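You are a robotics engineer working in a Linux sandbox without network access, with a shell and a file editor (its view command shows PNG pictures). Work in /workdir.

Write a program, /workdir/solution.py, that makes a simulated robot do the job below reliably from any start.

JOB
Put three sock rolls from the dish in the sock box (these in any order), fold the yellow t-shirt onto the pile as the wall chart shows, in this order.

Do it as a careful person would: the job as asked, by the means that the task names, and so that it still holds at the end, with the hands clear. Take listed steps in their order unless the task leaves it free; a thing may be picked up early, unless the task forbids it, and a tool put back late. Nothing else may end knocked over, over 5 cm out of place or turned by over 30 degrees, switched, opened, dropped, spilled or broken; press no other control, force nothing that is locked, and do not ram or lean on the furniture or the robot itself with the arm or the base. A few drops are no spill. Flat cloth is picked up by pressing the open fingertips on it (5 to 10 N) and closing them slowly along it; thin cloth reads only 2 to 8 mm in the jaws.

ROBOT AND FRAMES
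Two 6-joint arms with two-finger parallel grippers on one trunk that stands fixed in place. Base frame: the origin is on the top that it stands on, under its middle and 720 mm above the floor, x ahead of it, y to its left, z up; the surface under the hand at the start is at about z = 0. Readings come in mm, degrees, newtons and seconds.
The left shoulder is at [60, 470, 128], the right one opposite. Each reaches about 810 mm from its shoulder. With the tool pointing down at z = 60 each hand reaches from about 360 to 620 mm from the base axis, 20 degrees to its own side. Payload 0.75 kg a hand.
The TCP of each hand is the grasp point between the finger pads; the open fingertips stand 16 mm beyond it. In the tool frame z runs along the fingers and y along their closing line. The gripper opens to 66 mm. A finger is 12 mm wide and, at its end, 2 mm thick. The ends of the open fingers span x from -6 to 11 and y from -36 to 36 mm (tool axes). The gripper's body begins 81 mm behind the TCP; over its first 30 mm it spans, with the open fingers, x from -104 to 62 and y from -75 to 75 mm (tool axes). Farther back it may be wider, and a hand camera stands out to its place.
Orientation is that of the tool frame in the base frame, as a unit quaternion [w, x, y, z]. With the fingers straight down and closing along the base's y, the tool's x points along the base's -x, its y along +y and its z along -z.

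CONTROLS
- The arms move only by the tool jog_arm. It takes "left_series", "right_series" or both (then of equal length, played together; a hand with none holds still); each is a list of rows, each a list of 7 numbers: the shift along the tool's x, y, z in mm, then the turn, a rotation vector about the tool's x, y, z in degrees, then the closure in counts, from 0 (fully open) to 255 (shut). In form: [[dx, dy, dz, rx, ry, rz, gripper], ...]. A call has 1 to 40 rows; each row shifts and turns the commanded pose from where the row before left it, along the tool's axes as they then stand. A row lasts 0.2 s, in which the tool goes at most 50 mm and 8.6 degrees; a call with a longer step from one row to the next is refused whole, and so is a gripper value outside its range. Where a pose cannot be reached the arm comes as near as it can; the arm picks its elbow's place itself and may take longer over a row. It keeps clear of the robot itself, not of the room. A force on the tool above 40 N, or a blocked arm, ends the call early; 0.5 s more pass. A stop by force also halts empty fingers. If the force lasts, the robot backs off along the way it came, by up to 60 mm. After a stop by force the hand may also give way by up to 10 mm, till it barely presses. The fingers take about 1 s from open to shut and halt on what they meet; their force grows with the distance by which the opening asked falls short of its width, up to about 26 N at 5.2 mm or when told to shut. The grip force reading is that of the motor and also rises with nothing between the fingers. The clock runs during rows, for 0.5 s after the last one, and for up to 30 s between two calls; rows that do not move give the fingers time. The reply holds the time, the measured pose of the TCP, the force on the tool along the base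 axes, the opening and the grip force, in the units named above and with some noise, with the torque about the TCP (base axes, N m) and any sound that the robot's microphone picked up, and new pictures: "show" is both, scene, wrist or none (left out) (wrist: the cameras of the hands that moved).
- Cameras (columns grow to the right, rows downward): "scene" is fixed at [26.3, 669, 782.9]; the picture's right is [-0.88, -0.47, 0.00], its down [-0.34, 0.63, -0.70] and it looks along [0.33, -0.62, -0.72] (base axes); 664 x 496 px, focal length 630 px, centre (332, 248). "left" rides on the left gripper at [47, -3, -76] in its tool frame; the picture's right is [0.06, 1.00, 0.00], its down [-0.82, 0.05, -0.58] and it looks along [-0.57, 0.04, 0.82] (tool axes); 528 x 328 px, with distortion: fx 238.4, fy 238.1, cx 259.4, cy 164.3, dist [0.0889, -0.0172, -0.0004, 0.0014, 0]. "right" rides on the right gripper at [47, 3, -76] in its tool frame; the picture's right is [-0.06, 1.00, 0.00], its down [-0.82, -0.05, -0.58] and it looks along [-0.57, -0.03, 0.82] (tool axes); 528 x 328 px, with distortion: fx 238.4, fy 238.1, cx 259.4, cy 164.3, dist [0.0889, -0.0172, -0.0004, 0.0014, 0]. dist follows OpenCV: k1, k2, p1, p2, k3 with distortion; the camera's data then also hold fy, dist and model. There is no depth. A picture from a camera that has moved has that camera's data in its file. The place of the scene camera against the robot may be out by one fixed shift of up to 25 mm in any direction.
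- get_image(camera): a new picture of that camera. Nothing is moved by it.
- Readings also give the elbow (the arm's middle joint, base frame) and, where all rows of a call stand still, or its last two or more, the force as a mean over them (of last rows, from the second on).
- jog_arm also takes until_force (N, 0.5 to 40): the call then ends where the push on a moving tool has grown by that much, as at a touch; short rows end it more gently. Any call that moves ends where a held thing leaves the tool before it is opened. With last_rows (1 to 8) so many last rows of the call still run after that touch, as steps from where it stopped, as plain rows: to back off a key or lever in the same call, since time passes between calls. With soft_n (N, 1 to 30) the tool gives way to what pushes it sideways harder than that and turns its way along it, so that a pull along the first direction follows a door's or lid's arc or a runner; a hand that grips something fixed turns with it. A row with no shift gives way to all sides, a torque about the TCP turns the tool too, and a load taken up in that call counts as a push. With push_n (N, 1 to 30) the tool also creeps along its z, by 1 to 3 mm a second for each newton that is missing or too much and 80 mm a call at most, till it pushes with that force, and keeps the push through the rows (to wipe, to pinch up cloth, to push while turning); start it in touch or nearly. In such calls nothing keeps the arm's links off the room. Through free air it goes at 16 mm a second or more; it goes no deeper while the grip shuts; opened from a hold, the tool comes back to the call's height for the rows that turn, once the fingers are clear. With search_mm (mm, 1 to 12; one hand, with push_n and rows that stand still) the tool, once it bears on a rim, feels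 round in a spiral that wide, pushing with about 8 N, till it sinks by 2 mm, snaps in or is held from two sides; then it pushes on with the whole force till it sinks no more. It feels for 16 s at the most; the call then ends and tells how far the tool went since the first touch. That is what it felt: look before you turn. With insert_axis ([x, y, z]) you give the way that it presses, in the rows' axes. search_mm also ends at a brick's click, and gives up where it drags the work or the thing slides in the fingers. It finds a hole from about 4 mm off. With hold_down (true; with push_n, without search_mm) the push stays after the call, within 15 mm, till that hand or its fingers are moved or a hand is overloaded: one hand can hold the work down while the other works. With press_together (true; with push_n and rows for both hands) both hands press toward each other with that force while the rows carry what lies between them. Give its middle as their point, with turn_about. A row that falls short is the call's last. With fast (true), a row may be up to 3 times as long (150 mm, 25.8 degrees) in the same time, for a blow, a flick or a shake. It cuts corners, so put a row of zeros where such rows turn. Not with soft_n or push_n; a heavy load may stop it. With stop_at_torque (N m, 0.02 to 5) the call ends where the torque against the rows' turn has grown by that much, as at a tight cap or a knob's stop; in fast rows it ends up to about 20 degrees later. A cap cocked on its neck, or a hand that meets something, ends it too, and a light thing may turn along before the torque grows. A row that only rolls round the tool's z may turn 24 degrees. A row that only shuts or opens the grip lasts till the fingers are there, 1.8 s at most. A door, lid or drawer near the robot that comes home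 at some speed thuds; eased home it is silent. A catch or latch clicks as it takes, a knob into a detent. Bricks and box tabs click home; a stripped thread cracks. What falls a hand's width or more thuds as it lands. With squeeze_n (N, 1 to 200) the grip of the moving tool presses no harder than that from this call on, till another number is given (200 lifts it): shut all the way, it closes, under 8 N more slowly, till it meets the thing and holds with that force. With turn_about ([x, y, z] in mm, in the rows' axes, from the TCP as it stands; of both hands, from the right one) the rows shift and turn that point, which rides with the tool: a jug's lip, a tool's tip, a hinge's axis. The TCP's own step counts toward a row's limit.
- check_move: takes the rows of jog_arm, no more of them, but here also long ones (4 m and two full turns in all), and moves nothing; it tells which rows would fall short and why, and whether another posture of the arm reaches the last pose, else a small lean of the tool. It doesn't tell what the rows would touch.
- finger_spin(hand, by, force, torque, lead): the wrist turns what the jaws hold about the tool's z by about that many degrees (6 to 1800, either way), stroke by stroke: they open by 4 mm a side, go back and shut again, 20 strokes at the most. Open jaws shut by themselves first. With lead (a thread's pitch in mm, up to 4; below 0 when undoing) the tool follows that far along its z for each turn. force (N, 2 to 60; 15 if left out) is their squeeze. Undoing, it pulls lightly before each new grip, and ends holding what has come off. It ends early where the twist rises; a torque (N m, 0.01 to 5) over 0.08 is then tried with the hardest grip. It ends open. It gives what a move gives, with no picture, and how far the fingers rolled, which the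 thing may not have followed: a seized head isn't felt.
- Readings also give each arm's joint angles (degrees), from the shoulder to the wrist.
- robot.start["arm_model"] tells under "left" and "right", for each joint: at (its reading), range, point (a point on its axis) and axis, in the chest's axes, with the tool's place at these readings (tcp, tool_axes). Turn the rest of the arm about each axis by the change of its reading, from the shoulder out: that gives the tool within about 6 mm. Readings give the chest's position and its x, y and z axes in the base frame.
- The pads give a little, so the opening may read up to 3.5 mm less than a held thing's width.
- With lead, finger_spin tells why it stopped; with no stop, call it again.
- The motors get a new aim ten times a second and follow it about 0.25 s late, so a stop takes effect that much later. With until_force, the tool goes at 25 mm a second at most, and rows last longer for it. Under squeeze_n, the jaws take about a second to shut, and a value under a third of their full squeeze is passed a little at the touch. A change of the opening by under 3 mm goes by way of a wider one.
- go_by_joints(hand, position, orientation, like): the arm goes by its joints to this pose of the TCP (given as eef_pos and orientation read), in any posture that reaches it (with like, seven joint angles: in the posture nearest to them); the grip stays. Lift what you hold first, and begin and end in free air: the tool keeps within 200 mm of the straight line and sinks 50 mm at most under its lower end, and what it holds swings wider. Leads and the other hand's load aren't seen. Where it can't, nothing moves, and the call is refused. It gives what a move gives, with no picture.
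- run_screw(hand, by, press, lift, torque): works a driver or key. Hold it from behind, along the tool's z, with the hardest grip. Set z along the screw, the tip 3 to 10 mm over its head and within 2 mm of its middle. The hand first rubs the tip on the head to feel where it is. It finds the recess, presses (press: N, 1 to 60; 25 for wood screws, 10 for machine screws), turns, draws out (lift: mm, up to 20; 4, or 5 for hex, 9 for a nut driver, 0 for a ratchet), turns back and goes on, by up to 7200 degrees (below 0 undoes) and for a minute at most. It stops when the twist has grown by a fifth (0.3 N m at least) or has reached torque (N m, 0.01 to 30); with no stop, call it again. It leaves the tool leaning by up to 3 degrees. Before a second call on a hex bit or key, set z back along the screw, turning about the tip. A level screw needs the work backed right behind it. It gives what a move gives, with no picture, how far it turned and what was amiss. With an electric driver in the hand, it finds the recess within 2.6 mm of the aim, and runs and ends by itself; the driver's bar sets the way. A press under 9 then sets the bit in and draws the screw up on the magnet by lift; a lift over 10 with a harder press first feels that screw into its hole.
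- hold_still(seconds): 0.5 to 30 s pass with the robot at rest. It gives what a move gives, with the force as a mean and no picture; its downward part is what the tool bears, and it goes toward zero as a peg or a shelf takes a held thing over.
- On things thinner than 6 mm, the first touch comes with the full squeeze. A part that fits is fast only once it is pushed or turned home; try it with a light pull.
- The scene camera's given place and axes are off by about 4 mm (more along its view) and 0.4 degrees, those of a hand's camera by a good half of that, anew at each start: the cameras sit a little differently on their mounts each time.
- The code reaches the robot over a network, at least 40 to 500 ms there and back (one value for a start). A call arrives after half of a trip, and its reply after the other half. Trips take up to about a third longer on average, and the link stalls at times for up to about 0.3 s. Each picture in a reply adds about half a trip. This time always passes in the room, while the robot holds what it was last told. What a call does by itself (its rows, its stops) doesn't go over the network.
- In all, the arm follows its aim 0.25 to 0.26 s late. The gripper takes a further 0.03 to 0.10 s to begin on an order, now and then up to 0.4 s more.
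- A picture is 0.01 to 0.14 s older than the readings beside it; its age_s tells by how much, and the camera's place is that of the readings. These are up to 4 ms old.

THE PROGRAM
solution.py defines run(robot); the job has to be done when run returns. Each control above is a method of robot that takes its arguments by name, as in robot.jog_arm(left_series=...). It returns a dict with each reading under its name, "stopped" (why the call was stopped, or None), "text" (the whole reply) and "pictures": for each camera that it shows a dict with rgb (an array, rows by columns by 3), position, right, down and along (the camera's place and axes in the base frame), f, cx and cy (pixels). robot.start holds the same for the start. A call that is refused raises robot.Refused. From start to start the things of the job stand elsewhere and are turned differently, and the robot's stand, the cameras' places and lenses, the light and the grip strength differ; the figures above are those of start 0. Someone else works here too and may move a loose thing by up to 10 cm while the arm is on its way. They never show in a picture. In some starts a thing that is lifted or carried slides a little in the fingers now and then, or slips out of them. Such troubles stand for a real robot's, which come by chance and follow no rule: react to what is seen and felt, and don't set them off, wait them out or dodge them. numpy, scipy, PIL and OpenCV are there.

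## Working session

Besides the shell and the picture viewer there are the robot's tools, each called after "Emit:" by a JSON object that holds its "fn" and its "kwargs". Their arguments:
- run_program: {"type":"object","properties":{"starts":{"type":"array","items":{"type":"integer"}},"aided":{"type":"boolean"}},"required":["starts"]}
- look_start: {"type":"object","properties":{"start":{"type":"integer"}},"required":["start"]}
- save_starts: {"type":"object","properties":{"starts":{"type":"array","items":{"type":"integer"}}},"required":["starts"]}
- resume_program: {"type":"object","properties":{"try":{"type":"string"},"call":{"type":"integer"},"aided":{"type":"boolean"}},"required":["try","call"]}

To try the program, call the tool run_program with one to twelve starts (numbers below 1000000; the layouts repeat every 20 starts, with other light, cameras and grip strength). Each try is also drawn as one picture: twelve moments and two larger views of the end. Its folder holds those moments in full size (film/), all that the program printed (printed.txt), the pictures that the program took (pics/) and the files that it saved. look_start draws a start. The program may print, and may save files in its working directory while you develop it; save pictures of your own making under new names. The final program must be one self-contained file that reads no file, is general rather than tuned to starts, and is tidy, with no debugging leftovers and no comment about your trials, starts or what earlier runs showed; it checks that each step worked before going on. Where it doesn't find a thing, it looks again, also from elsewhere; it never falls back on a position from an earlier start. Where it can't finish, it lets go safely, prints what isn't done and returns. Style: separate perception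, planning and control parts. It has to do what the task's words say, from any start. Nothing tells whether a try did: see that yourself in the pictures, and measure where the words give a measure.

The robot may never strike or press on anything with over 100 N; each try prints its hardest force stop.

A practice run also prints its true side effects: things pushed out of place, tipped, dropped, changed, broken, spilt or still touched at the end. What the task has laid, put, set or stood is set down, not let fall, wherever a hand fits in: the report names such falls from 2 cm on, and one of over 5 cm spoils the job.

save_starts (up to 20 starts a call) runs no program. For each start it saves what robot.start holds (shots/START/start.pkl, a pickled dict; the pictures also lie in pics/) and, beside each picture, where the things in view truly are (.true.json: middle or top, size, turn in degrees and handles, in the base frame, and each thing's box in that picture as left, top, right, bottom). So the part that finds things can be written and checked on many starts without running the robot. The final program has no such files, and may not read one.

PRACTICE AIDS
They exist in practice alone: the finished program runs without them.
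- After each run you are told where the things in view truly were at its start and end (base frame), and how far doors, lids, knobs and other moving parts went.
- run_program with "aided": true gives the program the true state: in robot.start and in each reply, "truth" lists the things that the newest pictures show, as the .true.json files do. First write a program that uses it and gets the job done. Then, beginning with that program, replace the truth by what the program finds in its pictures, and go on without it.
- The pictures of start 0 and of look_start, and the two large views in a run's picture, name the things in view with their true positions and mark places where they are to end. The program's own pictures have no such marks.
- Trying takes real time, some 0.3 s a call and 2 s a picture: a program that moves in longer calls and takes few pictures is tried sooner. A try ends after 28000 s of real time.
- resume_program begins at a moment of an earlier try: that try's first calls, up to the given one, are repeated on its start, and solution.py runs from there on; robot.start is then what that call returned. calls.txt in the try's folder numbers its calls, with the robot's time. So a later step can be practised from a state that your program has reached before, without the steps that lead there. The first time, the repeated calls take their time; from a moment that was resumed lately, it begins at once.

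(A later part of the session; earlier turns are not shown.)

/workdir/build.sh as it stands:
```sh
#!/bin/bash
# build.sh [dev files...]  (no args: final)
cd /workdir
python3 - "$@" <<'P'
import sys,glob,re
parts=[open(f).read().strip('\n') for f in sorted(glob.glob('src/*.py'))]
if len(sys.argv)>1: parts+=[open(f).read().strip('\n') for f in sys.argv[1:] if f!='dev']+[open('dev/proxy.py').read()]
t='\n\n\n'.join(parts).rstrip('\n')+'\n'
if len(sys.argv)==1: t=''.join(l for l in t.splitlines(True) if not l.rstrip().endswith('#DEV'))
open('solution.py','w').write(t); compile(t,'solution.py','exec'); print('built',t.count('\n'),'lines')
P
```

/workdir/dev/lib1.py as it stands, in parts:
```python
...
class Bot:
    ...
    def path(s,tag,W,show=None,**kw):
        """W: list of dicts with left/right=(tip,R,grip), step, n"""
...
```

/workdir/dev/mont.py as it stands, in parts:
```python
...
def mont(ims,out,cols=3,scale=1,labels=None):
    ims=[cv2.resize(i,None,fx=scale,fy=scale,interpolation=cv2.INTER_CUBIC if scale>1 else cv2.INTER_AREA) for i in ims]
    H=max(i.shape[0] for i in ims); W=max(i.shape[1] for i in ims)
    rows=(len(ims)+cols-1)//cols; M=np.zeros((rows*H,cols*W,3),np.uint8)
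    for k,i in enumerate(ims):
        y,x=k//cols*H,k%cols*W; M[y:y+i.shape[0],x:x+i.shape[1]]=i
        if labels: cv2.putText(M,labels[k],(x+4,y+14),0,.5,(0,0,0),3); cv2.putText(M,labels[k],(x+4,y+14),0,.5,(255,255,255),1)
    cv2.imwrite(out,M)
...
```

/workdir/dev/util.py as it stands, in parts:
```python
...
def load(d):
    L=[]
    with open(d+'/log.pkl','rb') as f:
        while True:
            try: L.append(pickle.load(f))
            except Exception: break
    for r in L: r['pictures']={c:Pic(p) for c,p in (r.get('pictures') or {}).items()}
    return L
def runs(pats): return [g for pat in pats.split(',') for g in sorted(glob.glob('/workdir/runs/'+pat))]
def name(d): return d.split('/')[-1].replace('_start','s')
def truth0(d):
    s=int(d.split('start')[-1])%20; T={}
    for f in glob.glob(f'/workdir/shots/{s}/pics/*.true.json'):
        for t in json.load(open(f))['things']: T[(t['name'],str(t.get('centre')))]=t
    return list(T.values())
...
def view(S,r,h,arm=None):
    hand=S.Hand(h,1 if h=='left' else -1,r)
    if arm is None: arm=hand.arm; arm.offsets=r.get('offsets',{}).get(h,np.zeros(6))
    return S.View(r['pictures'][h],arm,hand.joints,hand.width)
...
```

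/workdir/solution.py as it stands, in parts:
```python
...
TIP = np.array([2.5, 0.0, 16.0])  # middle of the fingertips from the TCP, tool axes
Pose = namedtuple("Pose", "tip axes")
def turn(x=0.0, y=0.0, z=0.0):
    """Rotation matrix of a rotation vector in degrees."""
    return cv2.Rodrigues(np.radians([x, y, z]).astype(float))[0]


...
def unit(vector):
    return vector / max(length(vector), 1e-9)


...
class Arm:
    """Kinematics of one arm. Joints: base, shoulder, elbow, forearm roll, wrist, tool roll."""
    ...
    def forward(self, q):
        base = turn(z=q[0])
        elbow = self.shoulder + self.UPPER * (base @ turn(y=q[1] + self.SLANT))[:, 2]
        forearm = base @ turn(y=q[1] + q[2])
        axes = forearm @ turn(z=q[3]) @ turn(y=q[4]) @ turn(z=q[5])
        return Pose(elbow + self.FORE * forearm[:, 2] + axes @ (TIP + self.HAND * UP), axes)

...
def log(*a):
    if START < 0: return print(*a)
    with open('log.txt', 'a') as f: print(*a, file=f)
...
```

View /workdir/tmp/m.png

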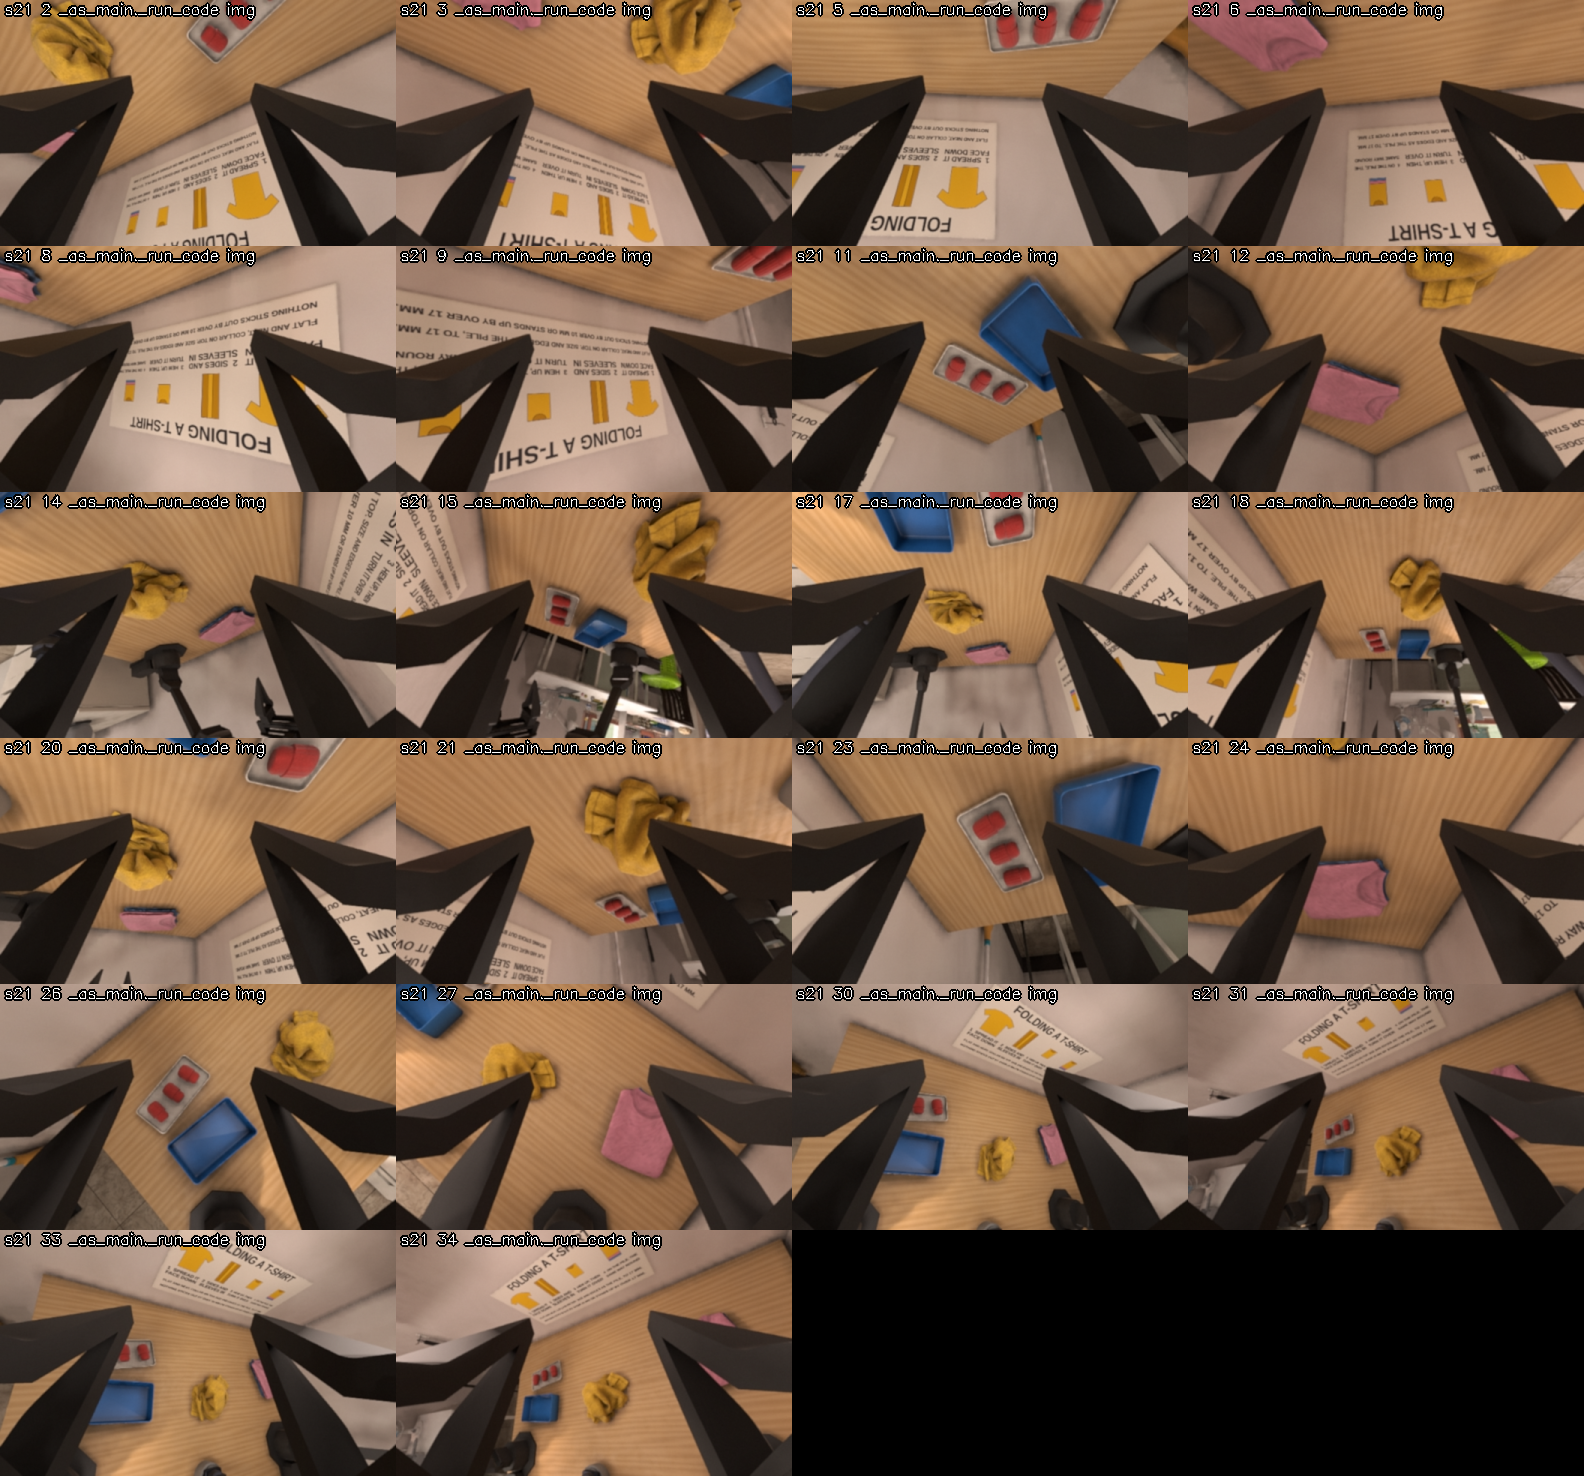

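```bash
cd /workdir; python3 - <<'E'
import sys; sys.path.insert(0,'dev')
from util import *
for d in runs('007*'):
    L=load(d)
    r=[r for r in L if 'img' not in r['tag']][-1]
    print(name(d), r['time_s'], r['left_eef_pos'], r['stopped'], r['text'][:150].replace('\n',' '))
print(r['text'])
E
tail -4 runs/007_start21/calls.txt | cut -c1-300; for d in runs/007*; do grep -v img $d/log.txt | tail -1 | cut -c30-; done
```

```text
007s20 45.2 [285.1, 224.9, 552.3] None time_s: 45.2 left_eef_pos: [285.1, 224.9, 552.3] left_orientation: [0.193, 0.87, -0.252, 0.378] left_wrist_force: [-2.7, 3.9, -8.1] left_ft_torque: [0
007s21 38.3 [244.5, 386.3, 607.2] None time_s: 38.3 left_eef_pos: [244.5, 386.3, 607.2] left_orientation: [0.231, 0.864, 0.069, 0.442] left_wrist_force: [-0.7, 1.3, 1.5] left_ft_torque: [0.
007s22 52.9 [282.4, 224.2, 553.5] None time_s: 52.9 left_eef_pos: [282.4, 224.2, 553.5] left_orientation: [0.195, 0.867, -0.253, 0.383] left_wrist_force: [-0.7, 2.3, -5.0] left_ft_torque: [
007s23 39.5 [285.1, 225.0, 551.5] None time_s: 39.5 left_eef_pos: [285.1, 225.0, 551.5] left_orientation: [0.193, 0.87, -0.253, 0.376] left_wrist_force: [-2.5, 4.0, -10.0] left_ft_torque: [
007s24 40.6 [244.8, 386.0, 606.2] None time_s: 40.6 left_eef_pos: [244.8, 386.0, 606.2] left_orientation: [0.232, 0.864, 0.073, 0.441] left_wrist_force: [-0.5, 2.4, -6.5] left_ft_torque: [0
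007s25 40.6 [282.4, 226.4, 556.8] None time_s: 40.6 left_eef_pos: [282.4, 226.4, 556.8] left_orientation: [0.196, 0.866, -0.254, 0.383] left_wrist_force: [0.6, 1.6, 3.3] left_ft_torque: [0.
007s26 54.0 [246.9, 380.2, 603.7] None time_s: 54.0 left_eef_pos: [246.9, 380.2, 603.7] left_orientation: [0.225, 0.869, 0.066, 0.435] left_wrist_force: [-1.6, 0.2, -10.6] left_ft_torque: [
007s27 47.7 [283.3, 227.0, 554.0] None time_s: 47.7 left_eef_pos: [283.3, 227.0, 554.0] left_orientation: [0.197, 0.867, -0.253, 0.38] left_wrist_force: [-0.7, 1.8, 0.0] left_ft_torque: [0.
007s28 42.4 [244.4, 380.2, 605.7] None time_s: 42.4 left_eef_pos: [244.4, 380.2, 605.7] left_orientation: [0.226, 0.867, 0.067, 0.439] left_wrist_force: [-1.2, 1.4, -5.8] left_ft_torque: [0
007s29 42.2 [283.4, 225.0, 553.8] None time_s: 42.2 left_eef_pos: [283.4, 225.0, 553.8] left_orientation: [0.196, 0.869, -0.252, 0.379] left_wrist_force: [-1.5, 3.5, -9.1] left_ft_torque: [
007s30 49.2 [244.1, 381.4, 604.9] None time_s: 49.2 left_eef_pos: [244.1, 381.4, 604.9] left_orientation: [0.228, 0.867, 0.067, 0.438] left_wrist_force: [-2.2, 0.1, -7.6] left_ft_torque: [0
007s31 45.3 [246.0, 382.8, 605.3] None time_s: 45.3 left_eef_pos: [246.0, 382.8, 605.3] left_orientation: [0.23, 0.867, 0.067, 0.438] left_wrist_force: [-1.8, 0.3, -5.1] left_ft_torque: [0.
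time_s: 45.3
left_eef_pos: [246.0, 382.8, 605.3]
left_orientation: [0.23, 0.867, 0.067, 0.438]
left_wrist_force: [-1.8, 0.3, -5.1]
left_ft_torque: [0.07, 0.14, 0.05]
left_width: 66.1
left_gripper_force: 0.2
left_joint angles: [34.8, -24.3, 0.0, 44.4, -10.2, 100.9, -143.8]
left_elbow: [2.9, 508.9, 426.0]
right_eef_pos: [226.4, -405.0, 612.6]
right_orientation: [-0.23, 0.851, -0.122, 0.455]
right_wrist_force: [-0.3, 0.4, -1.7]
right_ft_torque: [0.04, -0.12, 0.1]
right_width: 66.1
right_gripper_force: 0.1
right_joint angles: [88.0, -26.9, 0.0, 44.6, -61.8, 111.2, -127.2]
right_elbow: [57.0, -552.1, 423.0]
right hand out of reach, approached as far as the arm can: row 1 (row 1: the arm can't take that pose from this posture; short by 36.0 mm and 7.0 degrees)
left joints allow a turn about the tool's z of: [30.0, -320.0]
right joints allow a turn about the tool's z of: [300.0, -50.0]
chest position: [-0.1, -0.0, 127.9]
chest axes: [[1.0, 0.0, 0.0], [0.0, 1.0, 0.0], [0.0, 0.0, 1.0]]
31 37.3 s get_image
32 38.3 s jog_arm
33 38.4 s get_image
34 38.5 s get_image
ode r7 t45.2 real51  | l [296 216 544] e[-1 -2  1] F[-3  4 -8] w66.1 | r [ 294 -215  545] e[-3  3  2] F[-2 -2 -8] w66.1
ode r7 t38.3 real45  | l [259 382 601] e[-38 164  58] F[-1  1  2] w66.0 | r [ 243 -401  606] e[ -54 -183   62] F[ 0 -1 -6] w66.0
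ode r7 t52.9 real49  | l [293 215 545] e[-4 -3  2] F[-1  2 -5] w66.0 | r [ 293 -216  546] e[-4  2  2] F[0 0 6] w66.0
ode r7 t39.5 real47  | l [295 216 543] e[-1 -2  0] F[ -2   4 -10] w65.9 | r [ 293 -215  549] e[-4  3  6] F[0 0 3] w65.9
ode r7 t40.6 real46  | l [259 381 600] e[-38 163  57] F[ 0  2 -6] w65.9 | r [ 242 -401  607] e[ -54 -183   63] F[0 0 5] w65.9
ode r7 t40.6 real40  | l [293 217 549] e[-4 -1  5] F[1 2 3] w66.0 | r [ 293 -215  548] e[-4  3  4] F[1 0 4] w66.0
ode r7 t54.0 real55  | l [261 376 597] e[-36 158  54] F[ -2   0 -11] w65.9 | r [ 242 -401  607] e[ -54 -183   64] F[0 0 0] w65.9
ode r7 t47.7 real45  | l [294 218 546] e[-3  0  3] F[-1  2  0] w66.0 | r [ 293 -215  544] e[-4  3  1] F[-1 -2 -4] w66.0
ode r7 t42.4 real44  | l [259 376 599] e[-38 158  56] F[-1  1 -6] w65.9 | r [ 243 -414  606] e[ -54 -196   63] F[ 0  0 -1] w65.9
ode r7 t42.2 real42  | l [294 216 546] e[-3 -2  2] F[-2  4 -9] w66.1 | r [ 293 -215  547] e[-4  3  4] F[ 0 -1 -1] w66.1
ode r7 t49.2 real48  | l [258 377 599] e[-39 159  55] F[-2  0 -8] w65.9 | r [ 243 -403  608] e[ -54 -185   65] F[ 0  0 -2] w65.9
ode r7 t45.3 real52  | l [260 378 599] e[-37 160  56] F[-2  0 -5] w66.1 | r [ 241 -402  607] e[ -56 -184   63] F[ 0  0 -2] w66.1
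```

```bash
cd /workdir; cat > src/20_perception.py <<'E'
# ---------------------------------------------------------------------------
# Perception: pictures and calibration
# ---------------------------------------------------------------------------

# A finger's corners in tool axes, y counted outward from its pad.
FINGER = np.array([[-7, -1, 17], [12, -1, 17], [-7, 4, 17], [12, 4, 17],
                   [-40, -1, -58], [31, -1, -58], [-40, 30, -58], [31, 30, -58]], float)


def disc(radius):
    return cv2.getStructuringElement(cv2.MORPH_ELLIPSE, (2 * radius + 1,) * 2)


def opened(mask, radius):
    return cv2.morphologyEx(mask.astype(np.uint8), cv2.MORPH_OPEN, disc(radius)) > 0


def grown(mask, radius):
    return cv2.dilate(mask.astype(np.uint8), disc(radius)) > 0


def blobs(mask, least):
    """The connected parts of a mask with at least so many cells, largest first."""
    _, labels, stats, _ = cv2.connectedComponentsWithStats(mask.astype(np.uint8))
    sizes = stats[:, cv2.CC_STAT_AREA]
    return [labels == k for k in np.argsort(-sizes) if k > 0 and sizes[k] >= least]


class View:
    """A hand camera's picture, placed by the arm's calibrated joints."""

    def __init__(self, picture, arm, joints, gap):
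        self.rgb, self.arm, self.joints = np.asarray(picture["rgb"]), arm, joints
        self.lens = np.array([[picture["f"], 0, picture["cx"]], [0, picture["fy"], picture["cy"]],
                              [0, 0, 1]], float)
        self.distortion = np.array(picture["dist"], float)
        tool = arm.forward(joints)
        self.mount = Pose(tool.axes.T @ (picture["position"] - tool.tip),
                          tool.axes.T @ np.array([picture[k] for k in ("right", "down", "along")]).T)
        self.clear = self._clear_of_fingers(gap)

    def camera(self):
        tool = self.arm.forward(self.joints + self.arm.offsets)
        return tool.tip + tool.axes @ self.mount.tip, tool.axes @ self.mount.axes

    def _pixels(self, seen):
        """Pixels of points given in the camera's axes."""
        flat = seen[..., :2] / np.maximum(seen[..., 2:], 1.0)
        r2 = np.minimum((flat * flat).sum(-1, keepdims=True), 3.0)
        flat = flat * (1 + self.distortion[0] * r2 + self.distortion[1] * r2 * r2)
        return flat * self.lens.diagonal()[:2] + self.lens[:2, 2]

    def _clear_of_fingers(self, gap):
        clear = np.pad(np.ones(np.subtract(self.rgb.shape[:2], 2), np.uint8), 1)
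        for side in (1, -1):
            corners = (FINGER + [0, gap / 2, 0]) * [1, side, 1] - TIP
            pixels = self._pixels((corners - self.mount.tip) @ self.mount.axes)
            cv2.fillConvexPoly(clear, cv2.convexHull(pixels.astype(np.int32)), 0)
        return clear > 0

    def project(self, points):
        origin, axes = self.camera()
        return self._pixels((points - origin) @ axes)

    def bearings(self, pixels):
        """Unit rays through pixels, in the camera's axes."""
        flat = cv2.undistortPoints(np.reshape(pixels, (-1, 1, 2)).astype(float), self.lens, self.distortion)
        rays = np.c_[flat[:, 0], np.ones(len(flat))]
        return rays / np.linalg.norm(rays, axis=1, keepdims=True)

    def on_plane(self, pixels, z):
        origin, axes = self.camera()
        rays = self.bearings(pixels) @ axes.T
        return origin + rays * ((z - origin[2]) / np.minimum(rays[:, 2:], -1e-3))
E
./build.sh; cat > tmp/f1.py <<'E'
import sys; sys.path.insert(0,'dev')
from util import *; from mont import mont
import solution as S
ims=[]
for d,ns in (('007_start20',(33,34)),('007_start26',(26,27)),('005_start2',(3,4))):
    L=load('runs/'+d)
    for r in L:
        if r['n'] in ns:
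            for h in ('left','right'):
                if h in r['pictures']:
                    v=view(S,r,h); im=(255*(v.rgb[...,::-1]/255.)**.7).astype(np.uint8).copy()
                    cv2.drawContours(im,cv2.findContours(v.clear.astype(np.uint8),cv2.RETR_LIST,1)[0],-1,(0,255,0),1); ims.append(im)
mont(ims,'tmp/m.png',3,1)
E
python3 tmp/f1.py
```

```text
built 387 lines
```

View /workdir/tmp/m.png

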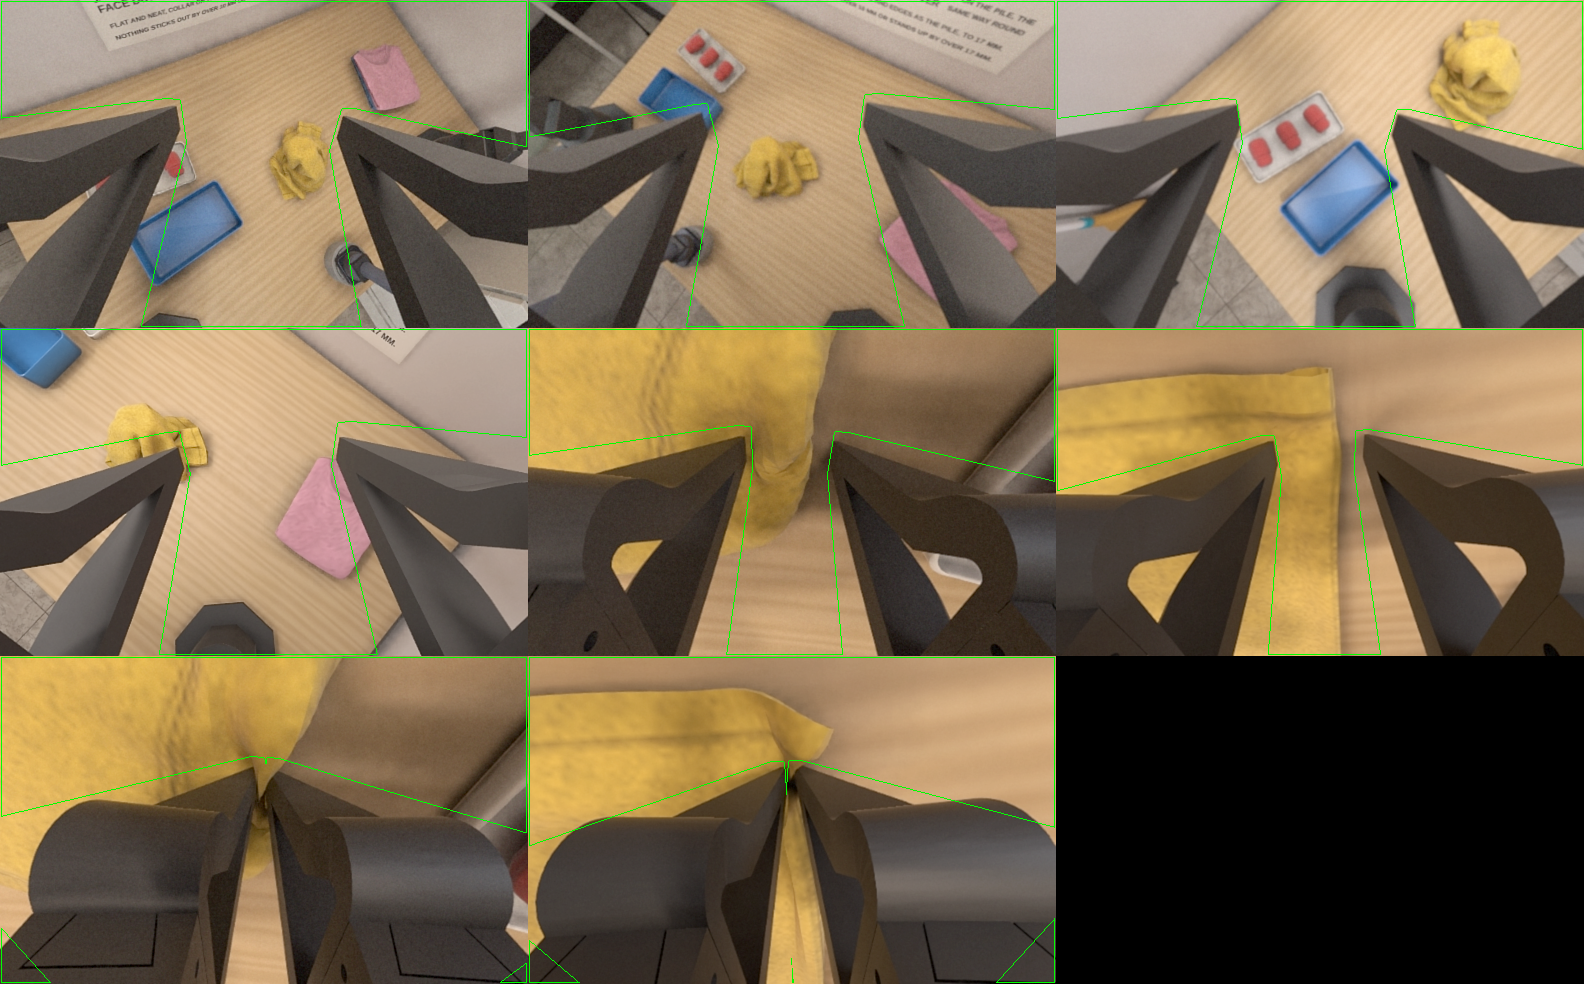

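```bash
cd /workdir; python3 - <<'E'
s=open('src/20_perception.py').read()
s=s.replace("[-40, -1, -58], [31, -1, -58], [-40, 30, -58], [31, 30, -58]","[-40, 10, -58], [31, 6, -58], [-40, 40, -58], [31, 30, -58]").replace("[[-7, -1, 17], [12, -1, 17]","[[-7, -1.5, 17], [12, -1.5, 17]")
s+='''

def common_rays(views):
    """Pairs of rays to the same spot from two views, as view indices and bearings."""
    sift, matcher = cv2.SIFT_create(nfeatures=900, contrastThreshold=0.02), cv2.BFMatcher()
    features = {}
    for index, view in enumerate(views):
        usable = ~grown(~view.clear | opened(view.rgb.max(2) < 55, 3), 5)
        points, marks = sift.detectAndCompute(view.rgb[..., 1].copy(), usable.astype(np.uint8))
        if len(points) > 1:
            features[index] = view.bearings([p.pt for p in points]), np.sqrt(marks)
    pairs = []
    for i, j in combinations(features, 2):
        for best, second in matcher.knnMatch(features[i][1], features[j][1], k=2):
            if best.distance < 0.75 * second.distance:
                pairs.append((i, j, features[i][0][best.queryIdx], features[j][0][best.trainIdx]))
    return [np.array(column) for column in zip(*pairs)]


def calibrate(views, arms):
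    """Set the joint offsets at which the rays to common spots meet. Tells how many do."""
    first, second, bearings_a, bearings_b = common_rays(views)
    likely = np.tile([0.7, 0.7, 0.7, 2.0, 2.0, 2.0], len(arms))

    def misses(offsets):
        for arm, part in zip(arms, offsets.reshape(-1, 6)):
            arm.offsets = part
        origins, axes = map(np.array, zip(*(view.camera() for view in views)))
        a = np.einsum("nij,nj->ni", axes[first], bearings_a)
        b = np.einsum("nij,nj->ni", axes[second], bearings_b)
        base = origins[second] - origins[first]
        plane_a, plane_b = np.cross(base, a), np.cross(base, b)
        return np.degrees((plane_a * b).sum(1) / np.sqrt((plane_a ** 2 + plane_b ** 2).sum(1)))

    offsets = np.zeros(len(likely))
    for slack in (3.0, 1.5, 0.8, 0.4, 0.25, 0.25):
        weights = 0.3 / slack / (1 + (misses(offsets) / slack) ** 2)
        offsets = least_squares(lambda x: np.r_[weights * misses(x), x / likely], offsets).x
    return int((np.abs(misses(offsets)) < 0.3).sum())
'''
open('src/20_perception.py','w').write(s)
E
./build.sh; cat > tmp/f2.py <<'E'
import sys,time; sys.path.insert(0,'dev')
from util import *
import solution as S
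def socks(v):
    im=cv2.GaussianBlur(v.rgb.astype(np.float32),(0,0),.8)+6; l=np.log(im); a=l[...,0]-l[...,1]; b=l[...,1]-l[...,2]
    m=(a>.62)&(b>-.05)&(b<.35); bad=S.grown(~v.clear,2)
    return [np.argwhere(k).mean(0)[::-1] for k in S.blobs(m,60) if not bad[k].any()]
def score(V,T):
    out=[]
    for i,v in enumerate(V):
        B=socks(v)
        if not B: continue
        o,ax=v.camera(); G=v.on_plane(B,22); E=[]
        for g in G:
            k=np.argmin(np.linalg.norm(T-g,axis=1))
            if np.linalg.norm(T[k]-g)<35 and (o[2]-22)/np.linalg.norm(o-g)>.55: E.append((g-T[k])[:2])
        if E: out.append((i,np.median(E,0)))
    return out
if __name__=='__main__':
  A=[]
  for d in runs('007*'):
    L=load(d); arms={'left':S.Arm(1),'right':S.Arm(-1)}
    V=[view(S,r,h,arms[h]) for r in L for h in arms if h in r['pictures']]
    T=np.array([t['centre'] for t in truth0(d) if t['name']=='sock roll'])
    t=time.time(); n=S.calibrate(V[:20],list(arms.values())); sc=score(V,T); A+=[e for i,e in sc if i<20]
    print(name(d),n,'%.1fs'%(time.time()-t),arms['left'].offsets,arms['right'].offsets,*[f'{i}:{e.round().astype(int)}' for i,e in sc])
  print(np.sqrt((np.array(A)**2).mean(0)))
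E
python3 tmp/f2.py
```

```text
built 426 lines
007s20 671 1.9s [-0.3 -0.4 -0.1  1.1  0.5 -2.3] [-0.8 -0.  -0.1  2.9  1.2 -2.5] 0:[ 0 -3] 2:[-2  0] 4:[-2 -1] 8:[ 2 -2] 12:[1 3] 14:[1 3] 16:[ 2 -2] 18:[ 5 -1] 20:[5 6] 21:[ 7 13] 23:[ 0 12]
007s21 1108 2.1s [-0.  -0.1 -0.  -0.  -1.9  1. ] [-0.4  0.3  0.1  1.  -1.1  1.9] 0:[ 1 -3] 2:[0 1] 4:[-2 -4] 8:[ 1 -7] 12:[5 5] 14:[4 3] 16:[ 6 -7] 18:[10 -2] 20:[ 6 -1] 21:[ 3 -1] 22:[8 0] 23:[ 2 -1]
007s22 801 1.8s [ 0.8 -0.1 -0.2 -3.8 -0.5  0.7] [-0.1 -0.1 -0.1 -0.2 -0.3  0.7] 0:[ 3 -5] 2:[ 3 -2] 4:[ 2 -5] 8:[ 7 -6] 12:[5 0] 14:[ 5 -1] 16:[ 5 -6] 18:[ 6 -4] 20:[9 1] 21:[ 2 -1] 23:[ 3 -2]
007s23 833 2.2s [ 0.1  0.1 -0.1 -0.1 -0.4  0.2] [-0.1 -0.1 -0.   0.1 -0.3  0.6] 0:[ 1 -3] 2:[ 2 -2] 4:[ 0 -4] 8:[-1 -6] 12:[2 0] 14:[ 1 -2] 16:[ 2 -5] 18:[ 4 -2] 20:[5 0] 21:[7 3] 23:[5 6]
007s24 689 2.6s [-0.4 -0.2 -0.1  2.5 -0.1  1.9] [-0.1  0.1 -0.   0.2 -0.2  1.5] 0:[-6  5] 2:[-7  9] 4:[-11   4] 8:[-5  1] 12:[ 1 12] 14:[ 0 13] 16:[-2 -1] 18:[3 0] 20:[2 2] 21:[3 4] 22:[1 5] 23:[3 4]
007s25 860 2.1s [ 0.8 -0.1 -0.1 -1.3  1.9 -1.1] [ 0.7 -0.3 -0.4 -1.3 -1.   1.4] 0:[ 0 -1] 2:[ 1 -1] 4:[ 0 -2] 8:[ 3 -1] 11:[4 3] 12:[1 1] 14:[2 1] 16:[ 1 -1] 18:[2 1] 20:[6 2] 21:[ 4 -1] 23:[ 7 -1]
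007s26 874 2.1s [-0.7  0.  -0.1  2.8 -0.2  1. ] [-0.   0.2  0.1  0.  -1.   0.8] 0:[1 2] 2:[3 2] 4:[ 1 -1] 8:[ 1 -2] 12:[4 3] 14:[2 3] 16:[ 3 -2] 18:[6 0] 20:[6 2] 21:[-3 -3] 22:[5 3] 23:[-4 -6]
007s27 861 2.3s [ 0.8  0.2  0.2 -2.6  1.3 -1.7] [ 0.5  0.3  0.1 -1.2  0.5  0.1] 0:[-6 -6] 2:[-7 -6] 4:[-8 -7] 8:[-6 -7] 12:[-7 -2] 14:[-8 -3] 16:[-4 -5] 18:[-5  0] 21:[0 0] 23:[-2  0]
007s28 917 1.9s [ 0.4 -0.  -0.   0.4  2.   1. ] [ 0.  -0.  -0.   3.  -2.   1.1] 0:[-8  5] 2:[-6  6] 4:[-12   1] 8:[-14  -3] 11:[-4  3] 12:[2 8] 14:[-2  7] 16:[-7 -5] 18:[ 1 -5] 20:[12  2] 21:[-6 31] 22:[ 6 -1] 23:[-9 23]
007s29 978 2.8s [ 0.5  0.1  0.1 -1.9  1.6  0.6] [ 0.6  0.1  0.4 -2.4  1.   0.1] 0:[-3 -4] 2:[-4 -3] 4:[-7 -5] 8:[-4 -7] 12:[-2  1] 14:[-4 -2] 16:[-3 -6] 18:[ 1 -3] 20:[5 2] 21:[ 0 -3] 23:[-1 -3]
007s30 693 1.7s [ 0.4 -0.1 -0.1 -1.8  1.3  0.5] [-0.3 -0.4 -0.3  2.9  1.  -0.4] 0:[ 1 -3] 2:[-2 -4] 4:[ 0 -3] 8:[ 2 -1] 12:[-4 -4] 14:[-2 -2] 16:[-2  0] 18:[-4  1] 20:[-7 -2] 21:[ 3 12] 23:[ 0 10]
007s31 485 2.0s [ 0.1  0.2 -0.   1.6 -1.  -2.7] [ 0.1 -0.  -0.2 -1.1 -0.3 -3.3] 0:[ 9 -9] 2:[10 -3] 4:[11 -4] 8:[ 11 -17] 12:[9 4] 14:[11 -4] 16:[19 -4] 18:[26 11] 21:[10 22] 23:[11 22]
[5.9 4.7]
```

```bash
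cd /workdir; cat > tmp/f3.py <<'E'
import sys,time; sys.path.insert(0,'dev'); sys.path.insert(0,'tmp')
from util import *; from f2 import score
from scipy.optimize import least_squares
import solution as S
def sightings(v):
    im=cv2.GaussianBlur(v.rgb.astype(np.float32),(0,0),.8)+6; l=np.log(im); a=l[...,0]-l[...,1]; b=l[...,1]-l[...,2]
    bad=S.grown(~v.clear|S.opened((im.max(2)<55)&(np.abs(a)<.3)&(np.abs(b)<.3),3),2); o,ax=v.camera(); out=[]
    for kind,m,ax_,lev,area in (('sock',(a>.6)&(b<.4)&(b>-.05),2,22,(1500,6500)),('pile',(a-b>.28)&(b<.2),2,33,(36000,60000)),('box',(a+b<-.15),2,28,(26000,62000)),('icon',b>.85,0,705,(2500,40000)),('heap',b>.68,2,40,(20000,70000))):
        for k in S.blobs(S.opened(m,1),50):
            if bad[k].any(): continue
            r=v.bearings(np.argwhere(k)[:,::-1]); r=(r/r[:,2:])@ax.T; t=(lev-o[ax_])/r[:,ax_]
            if t.min()<0: continue
            P=o+r*t[:,None]; w=t**2/np.abs(r[:,ax_])/238.3**2; c=w@P/w.sum()
            if not area[0]<w.sum()<area[1] or (ax_==2 and (c[0]>660 or abs(c[1])>600 or c[0]<0)) or (ax_==0 and (c[2]<100 or abs(c[1])>500)): continue
            if abs(S.unit(c-o)[ax_])<.3: continue
            out.append((kind,c,S.unit(c-o)@ax,w.sum()))
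    return out
SIG={'sock':1,'pile':3,'box':3,'icon':1,'heap':10}
def calib(V,arms,O,T=None,mount=0,sag=0,verbose=False):
    marks=[]; obs=[]
    for i,v in enumerate(V):
        for kind,c,b,A in O[i]: obs.append((i,kind,c,b,A))
    x=np.zeros(26)
    for rnd,(gate,kinds) in enumerate(((150,('pile','box','heap')),(35,tuple(SIG)),(20,tuple(SIG)))):
        marks=[]; use=[]
        for i,kind,c,b,A in obs:
            if kind not in kinds: continue
            o,ax=V[i].camera(); r=ax@b; k=0 if kind=='icon' else 2; c=o+r*(c[k]-o[k])/r[k]
            near=[(np.linalg.norm(np.mean(m[1],0)-c),j) for j,m in enumerate(marks) if m[0]==kind]
            if near and min(near)[0]<(150 if SIG[kind]>1 else 36 if kind=='sock' else 55): j=min(near)[1]; marks[j][1].append(c)
            else: marks.append((kind,[c])); j=len(marks)-1
            use.append((i,j,b,SIG[kind]))
        I,J,B,W=map(np.array,zip(*use)); M0=np.array([np.mean(m[1],0) for m in marks]); side=np.array([0 if V[i].arm.side>0 else 1 for i in I])
        ps=np.array([[100,100,{'sock':2,'pile':4,'box':4}.get(m[0],100)] for m in marks],float)
        if T is not None:
            for j,m in enumerate(marks):
                if m[0]=='sock':
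                    k=np.argmin(np.linalg.norm(T-M0[j],axis=1))
                    if np.linalg.norm(T[k]-M0[j])<30: M0[j]=T[k]; ps[j]=.5
        pr=np.r_[np.tile([.8,.8,.8,2,2,2],2),np.tile([.2,.2,.2,1.5,1.5,1.5],2)*(mount+1e-4),[sag+1e-4]*2]
        def res(y,raw=False):
            arms[0].offsets,arms[1].offsets=y[:6],y[6:12]
            C=[]
            for v in V:
                k=0 if v.arm.side>0 else 1; q=v.joints+y[6*k:6*k+6]; l1=np.sin(np.radians(q[1]+11.3)); l2=np.sin(np.radians(q[1]+q[2]))
                t=v.arm.forward(q+[0,y[24]*(l1*.6+l2*.4),y[25]*l2,0,0,0]); m=y[12+6*k:18+6*k]
                C.append((t.tip+t.axes@(v.mount.tip+m[3:]),t.axes@v.mount.axes@S.turn(*m[:3])))
            o,ax=map(np.array,zip(*C)); M=y[26:].reshape(-1,3)
            e=np.cross(M[J]-o[I],np.einsum('nij,nj->ni',ax[I],B))
            if raw: return e
            return np.r_[(e/W[:,None]).ravel(),y[:26]/pr,((M-M0)/ps).ravel()]
        y=least_squares(res,np.r_[x,M0.ravel()],loss='soft_l1',f_scale=1.5,x_scale=np.r_[pr,M0.ravel()*0+5]).x; x=y[:26]; e=np.linalg.norm(res(y,True),axis=1)
    if verbose:
        for j,m in enumerate(marks): print('   ',m[0],y[26:].reshape(-1,3)[j],*[f'{i}:{k:.1f}' for i,k in zip(I[J==j],e[J==j])])
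    return x,np.median(e[W==1])
if __name__=='__main__':
  A=[]
  for n,d in enumerate(runs('007*')):
    L=load(d); arms={'left':S.Arm(1),'right':S.Arm(-1)}
    V=[view(S,r,h,arms[h]) for r in L for h in arms if h in r['pictures']]
    if V[-1].joints[1]<-20: V=V[:20]
    else: V=V[:20]+V[22:]
    T=np.array([t['centre'] for t in truth0(d) if t['name']=='sock roll']); O=[sightings(v) for v in V]
    x,m=calib(V,list(arms.values()),O,T,1,1,n==0); print(name(d),'true+',x[:12],x[24:],'med %.2f'%m)
    for a in arms.values(): a.offsets=np.zeros(6)
    t=time.time(); x,m=calib(V,list(arms.values()),O); sc=score(V,T); A+=[e for i,e in sc]
    print('       %.1fs '%(time.time()-t),x[:12],'med %.2f'%m,*[f'{i}:{e.round().astype(int)}' for i,e in sc])
  print(np.sqrt((np.array(A)**2).mean(0)))
E
python3 tmp/f3.py
```

```text
    sock [451.  326.6  22.1] 0:0.4 2:0.8 4:0.1 7:0.5 8:0.8 16:0.5 18:1.0 21:0.3
    sock [462.1 397.7  22.1] 0:1.2 4:0.5 7:0.2 8:0.9 16:0.3 21:0.4
    sock [439.3 255.6  22.1] 2:0.4 4:0.5 8:0.9 12:0.3 14:1.4 16:0.7 18:0.7 21:0.3
    icon [709.6 164.9 293. ] 2:0.7 4:0.8 7:0.2
    icon [709.5  20.7 289.7] 2:0.6 3:0.2 6:0.7 7:0.3
    pile [ 376.5 -454.6   30.3] 10:3.0 12:2.5 14:4.4 20:1.1
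    box [279.7 303.5  28.8] 11:2.2 13:1.9
    heap [287.8 -59.8  39.6] 21:0.0
007s20 true+ [-0.3  0.   0.2  1.   0.4 -2.5 -1.2  0.4 -0.3  3.1  1.6 -2.4] [-0.1 -0.1] med 0.54
       3.3s  [-1.  -0.3 -0.1  1.   0.5 -2.7 -1.3 -0.4 -0.7  2.8  2.7 -2.7] med 0.67 0:[-1 -7] 2:[-4 -4] 4:[-5 -6] 8:[-1 -6] 12:[-1 -2] 14:[-2 -1] 16:[-1 -6] 18:[ 2 -6] 21:[ 0 -6]
007s21 true+ [-0.2 -0.1  0.1 -0.1 -1.6  0.9 -0.1 -0.2  0.2  0.7 -0.8  1.9] [0.  0.2] med 0.93
       2.5s  [ 0.1 -0.8 -0.2  0.1 -1.4  0.7 -0.3 -0.1  0.   0.4 -1.3  1. ] med 0.60 0:[4 0] 2:[2 4] 4:[2 0] 8:[5 0] 12:[4 6] 14:[7 5] 16:[5 0] 18:[8 0]
007s22 true+ [ 1.5  0.2 -0.3 -4.2 -0.   0.6  0.2 -0.3 -0.  -0.1  0.   1.3] [0.4 0.2] med 0.88
       3.1s  [ 0.9 -0.4 -0.1 -4.1 -0.5  0.6 -0.2 -0.5 -0.3 -0.4  0.3  1. ] med 0.83 0:[ 3 -6] 2:[ 3 -4] 4:[ 1 -6] 8:[ 5 -7] 12:[ 6 -3] 14:[ 5 -2] 16:[ 5 -7] 18:[ 6 -7] 21:[ 5 -6]
007s23 true+ [ 0.4  0.1 -0.  -0.3  0.2 -0.1  0.2 -0.1 -0.  -0.1  0.   0.4] [ 0.2 -0.3] med 0.30
       2.7s  [ 0.3  0.3 -0.5 -0.2  0.2 -0.   0.1  0.  -0.3 -0.   0.2  0.6] med 0.42 0:[-2  0] 2:[-1  1] 4:[-2  0] 8:[-2 -1] 12:[0 2] 14:[0 0] 16:[ 0 -2] 18:[0 0] 21:[ 1 -1]
007s24 true+ [-0.9 -0.1 -0.   2.5 -0.4  2.2 -0.2  0.  -0.2  0.2 -0.1  1.5] [0.2 0.1] med 0.45
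       3.1s  [-0.4 -1.3 -0.   2.8  0.   2.1 -0.4  0.1 -0.1 -0.2 -1.6 -0.1] med 1.71 0:[1 7] 2:[-2 11] 4:[-3  7] 8:[4 6] 12:[ 3 11] 14:[ 8 13] 16:[2 5] 18:[7 3]
007s25 true+ [ 0.9  0.2  0.2 -1.4  2.  -1.  -0.2  0.   0.3 -2.4 -0.5 -0.2] [-0.5 -0.2] med 0.47
       4.1s  [-1.   0.7 -0.2 -1.5  2.2 -1.2  0.1 -2.7 -0.6 -2.7  4.3  1.2] med 0.86 0:[ -8 -13] 2:[-11 -11] 4:[-12 -12] 8:[ -7 -13] 12:[-10 -10] 14:[-12  -8] 16:[ -8 -14] 18:[ -9 -11] 21:[ -8 -10]
007s26 true+ [-0.9  0.3 -0.3  2.7  0.2  0.8  0.1  0.1  0.3 -0.2 -1.1  0.7] [-0.2  0. ] med 0.42
       3.6s  [-0.4 -0.2 -0.2  2.8  0.2  0.9  0.1  0.3  0.2 -0.3 -1.8  0.1] med 0.40 0:[1 4] 2:[2 6] 4:[1 4] 8:[3 4] 12:[3 5] 14:[3 6] 16:[3 3] 18:[5 4]
007s27 true+ [ 1.3 -0.4  0.4 -2.4  1.  -1.6  0.8 -0.1 -0.1 -1.9  1.   0.2] [-0.7  0.2] med 0.59
       4.5s  [ 0.6  0.4  0.1 -2.9  1.5 -2.1  1.1 -0.1  0.  -1.8  1.6  1.3] med 0.93 0:[-9 -7] 2:[-11  -7] 4:[-12  -8] 8:[-10  -7] 12:[-9 -4] 14:[-12  -4] 16:[-7 -7] 18:[-9 -3] 21:[-9 -8]
007s28 true+ [ 0.1 -0.1 -0.1  0.5  2.   1.3 -0.9 -0.2 -0.4  2.6 -1.8  0.3] [-0.8  0.2] med 0.46
       4.5s  [ 0.2 -1.   0.1  0.8  2.7  1.5 -0.2 -0.3 -0.3  2.7 -1.9  0.5] med 1.29 0:[-11   6] 2:[-7 10] 4:[-8  8] 8:[-7  4] 11:[-2  5] 12:[-4  8] 14:[0 8] 16:[-8  3] 18:[-2  0]
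007s29 true+ [ 1.  -0.5  0.6 -1.9  1.4  0.6  0.6  0.6 -0.2 -2.3  0.7 -0.5] [-0.2  0. ] med 0.36
       3.3s  [ 0.5 -0.3  0.4 -2.   1.8  0.4  0.8  0.2  0.2 -2.3  1.1 -0.1] med 0.54 0:[-7 -2] 2:[-8 -1] 4:[-10  -2] 8:[-6 -3] 12:[-6  0] 14:[-7  1] 16:[-6 -4] 18:[-4 -3] 21:[-5 -3]
007s30 true+ [ 1.  -0.1  0.2 -1.9  1.   0.5 -0.9 -0.4 -0.1  2.7  1.1 -0.9] [-0.5 -0. ] med 0.54
       3.1s  [ 0.9  0.4  0.4 -2.1  1.   0.6 -1.1 -0.5 -0.2  2.8  1.7 -0.4] med 0.66 0:[-4 -2] 2:[-4 -3] 4:[-6 -3] 8:[-4 -2] 12:[-3 -2] 14:[-6  1] 16:[-3 -2] 18:[-5  2]
007s31 true+ [-1.  -0.   0.2  1.8 -0.1 -6.3  0.3 -0.   0.  -1.6 -0.1 -4.4] [-0.2  0.2] med 0.35
       3.9s  [-0.3 -0.2  0.   1.7  0.2 -6.8  0.4  0.3  0.2 -1.6 -0.9 -4.9] med 0.78 0:[-1  3] 2:[-3  4] 4:[-5  2] 8:[0 3] 12:[0 6] 14:[-1  7] 16:[1 3] 18:[3 4]
[5.7 5.9]
```

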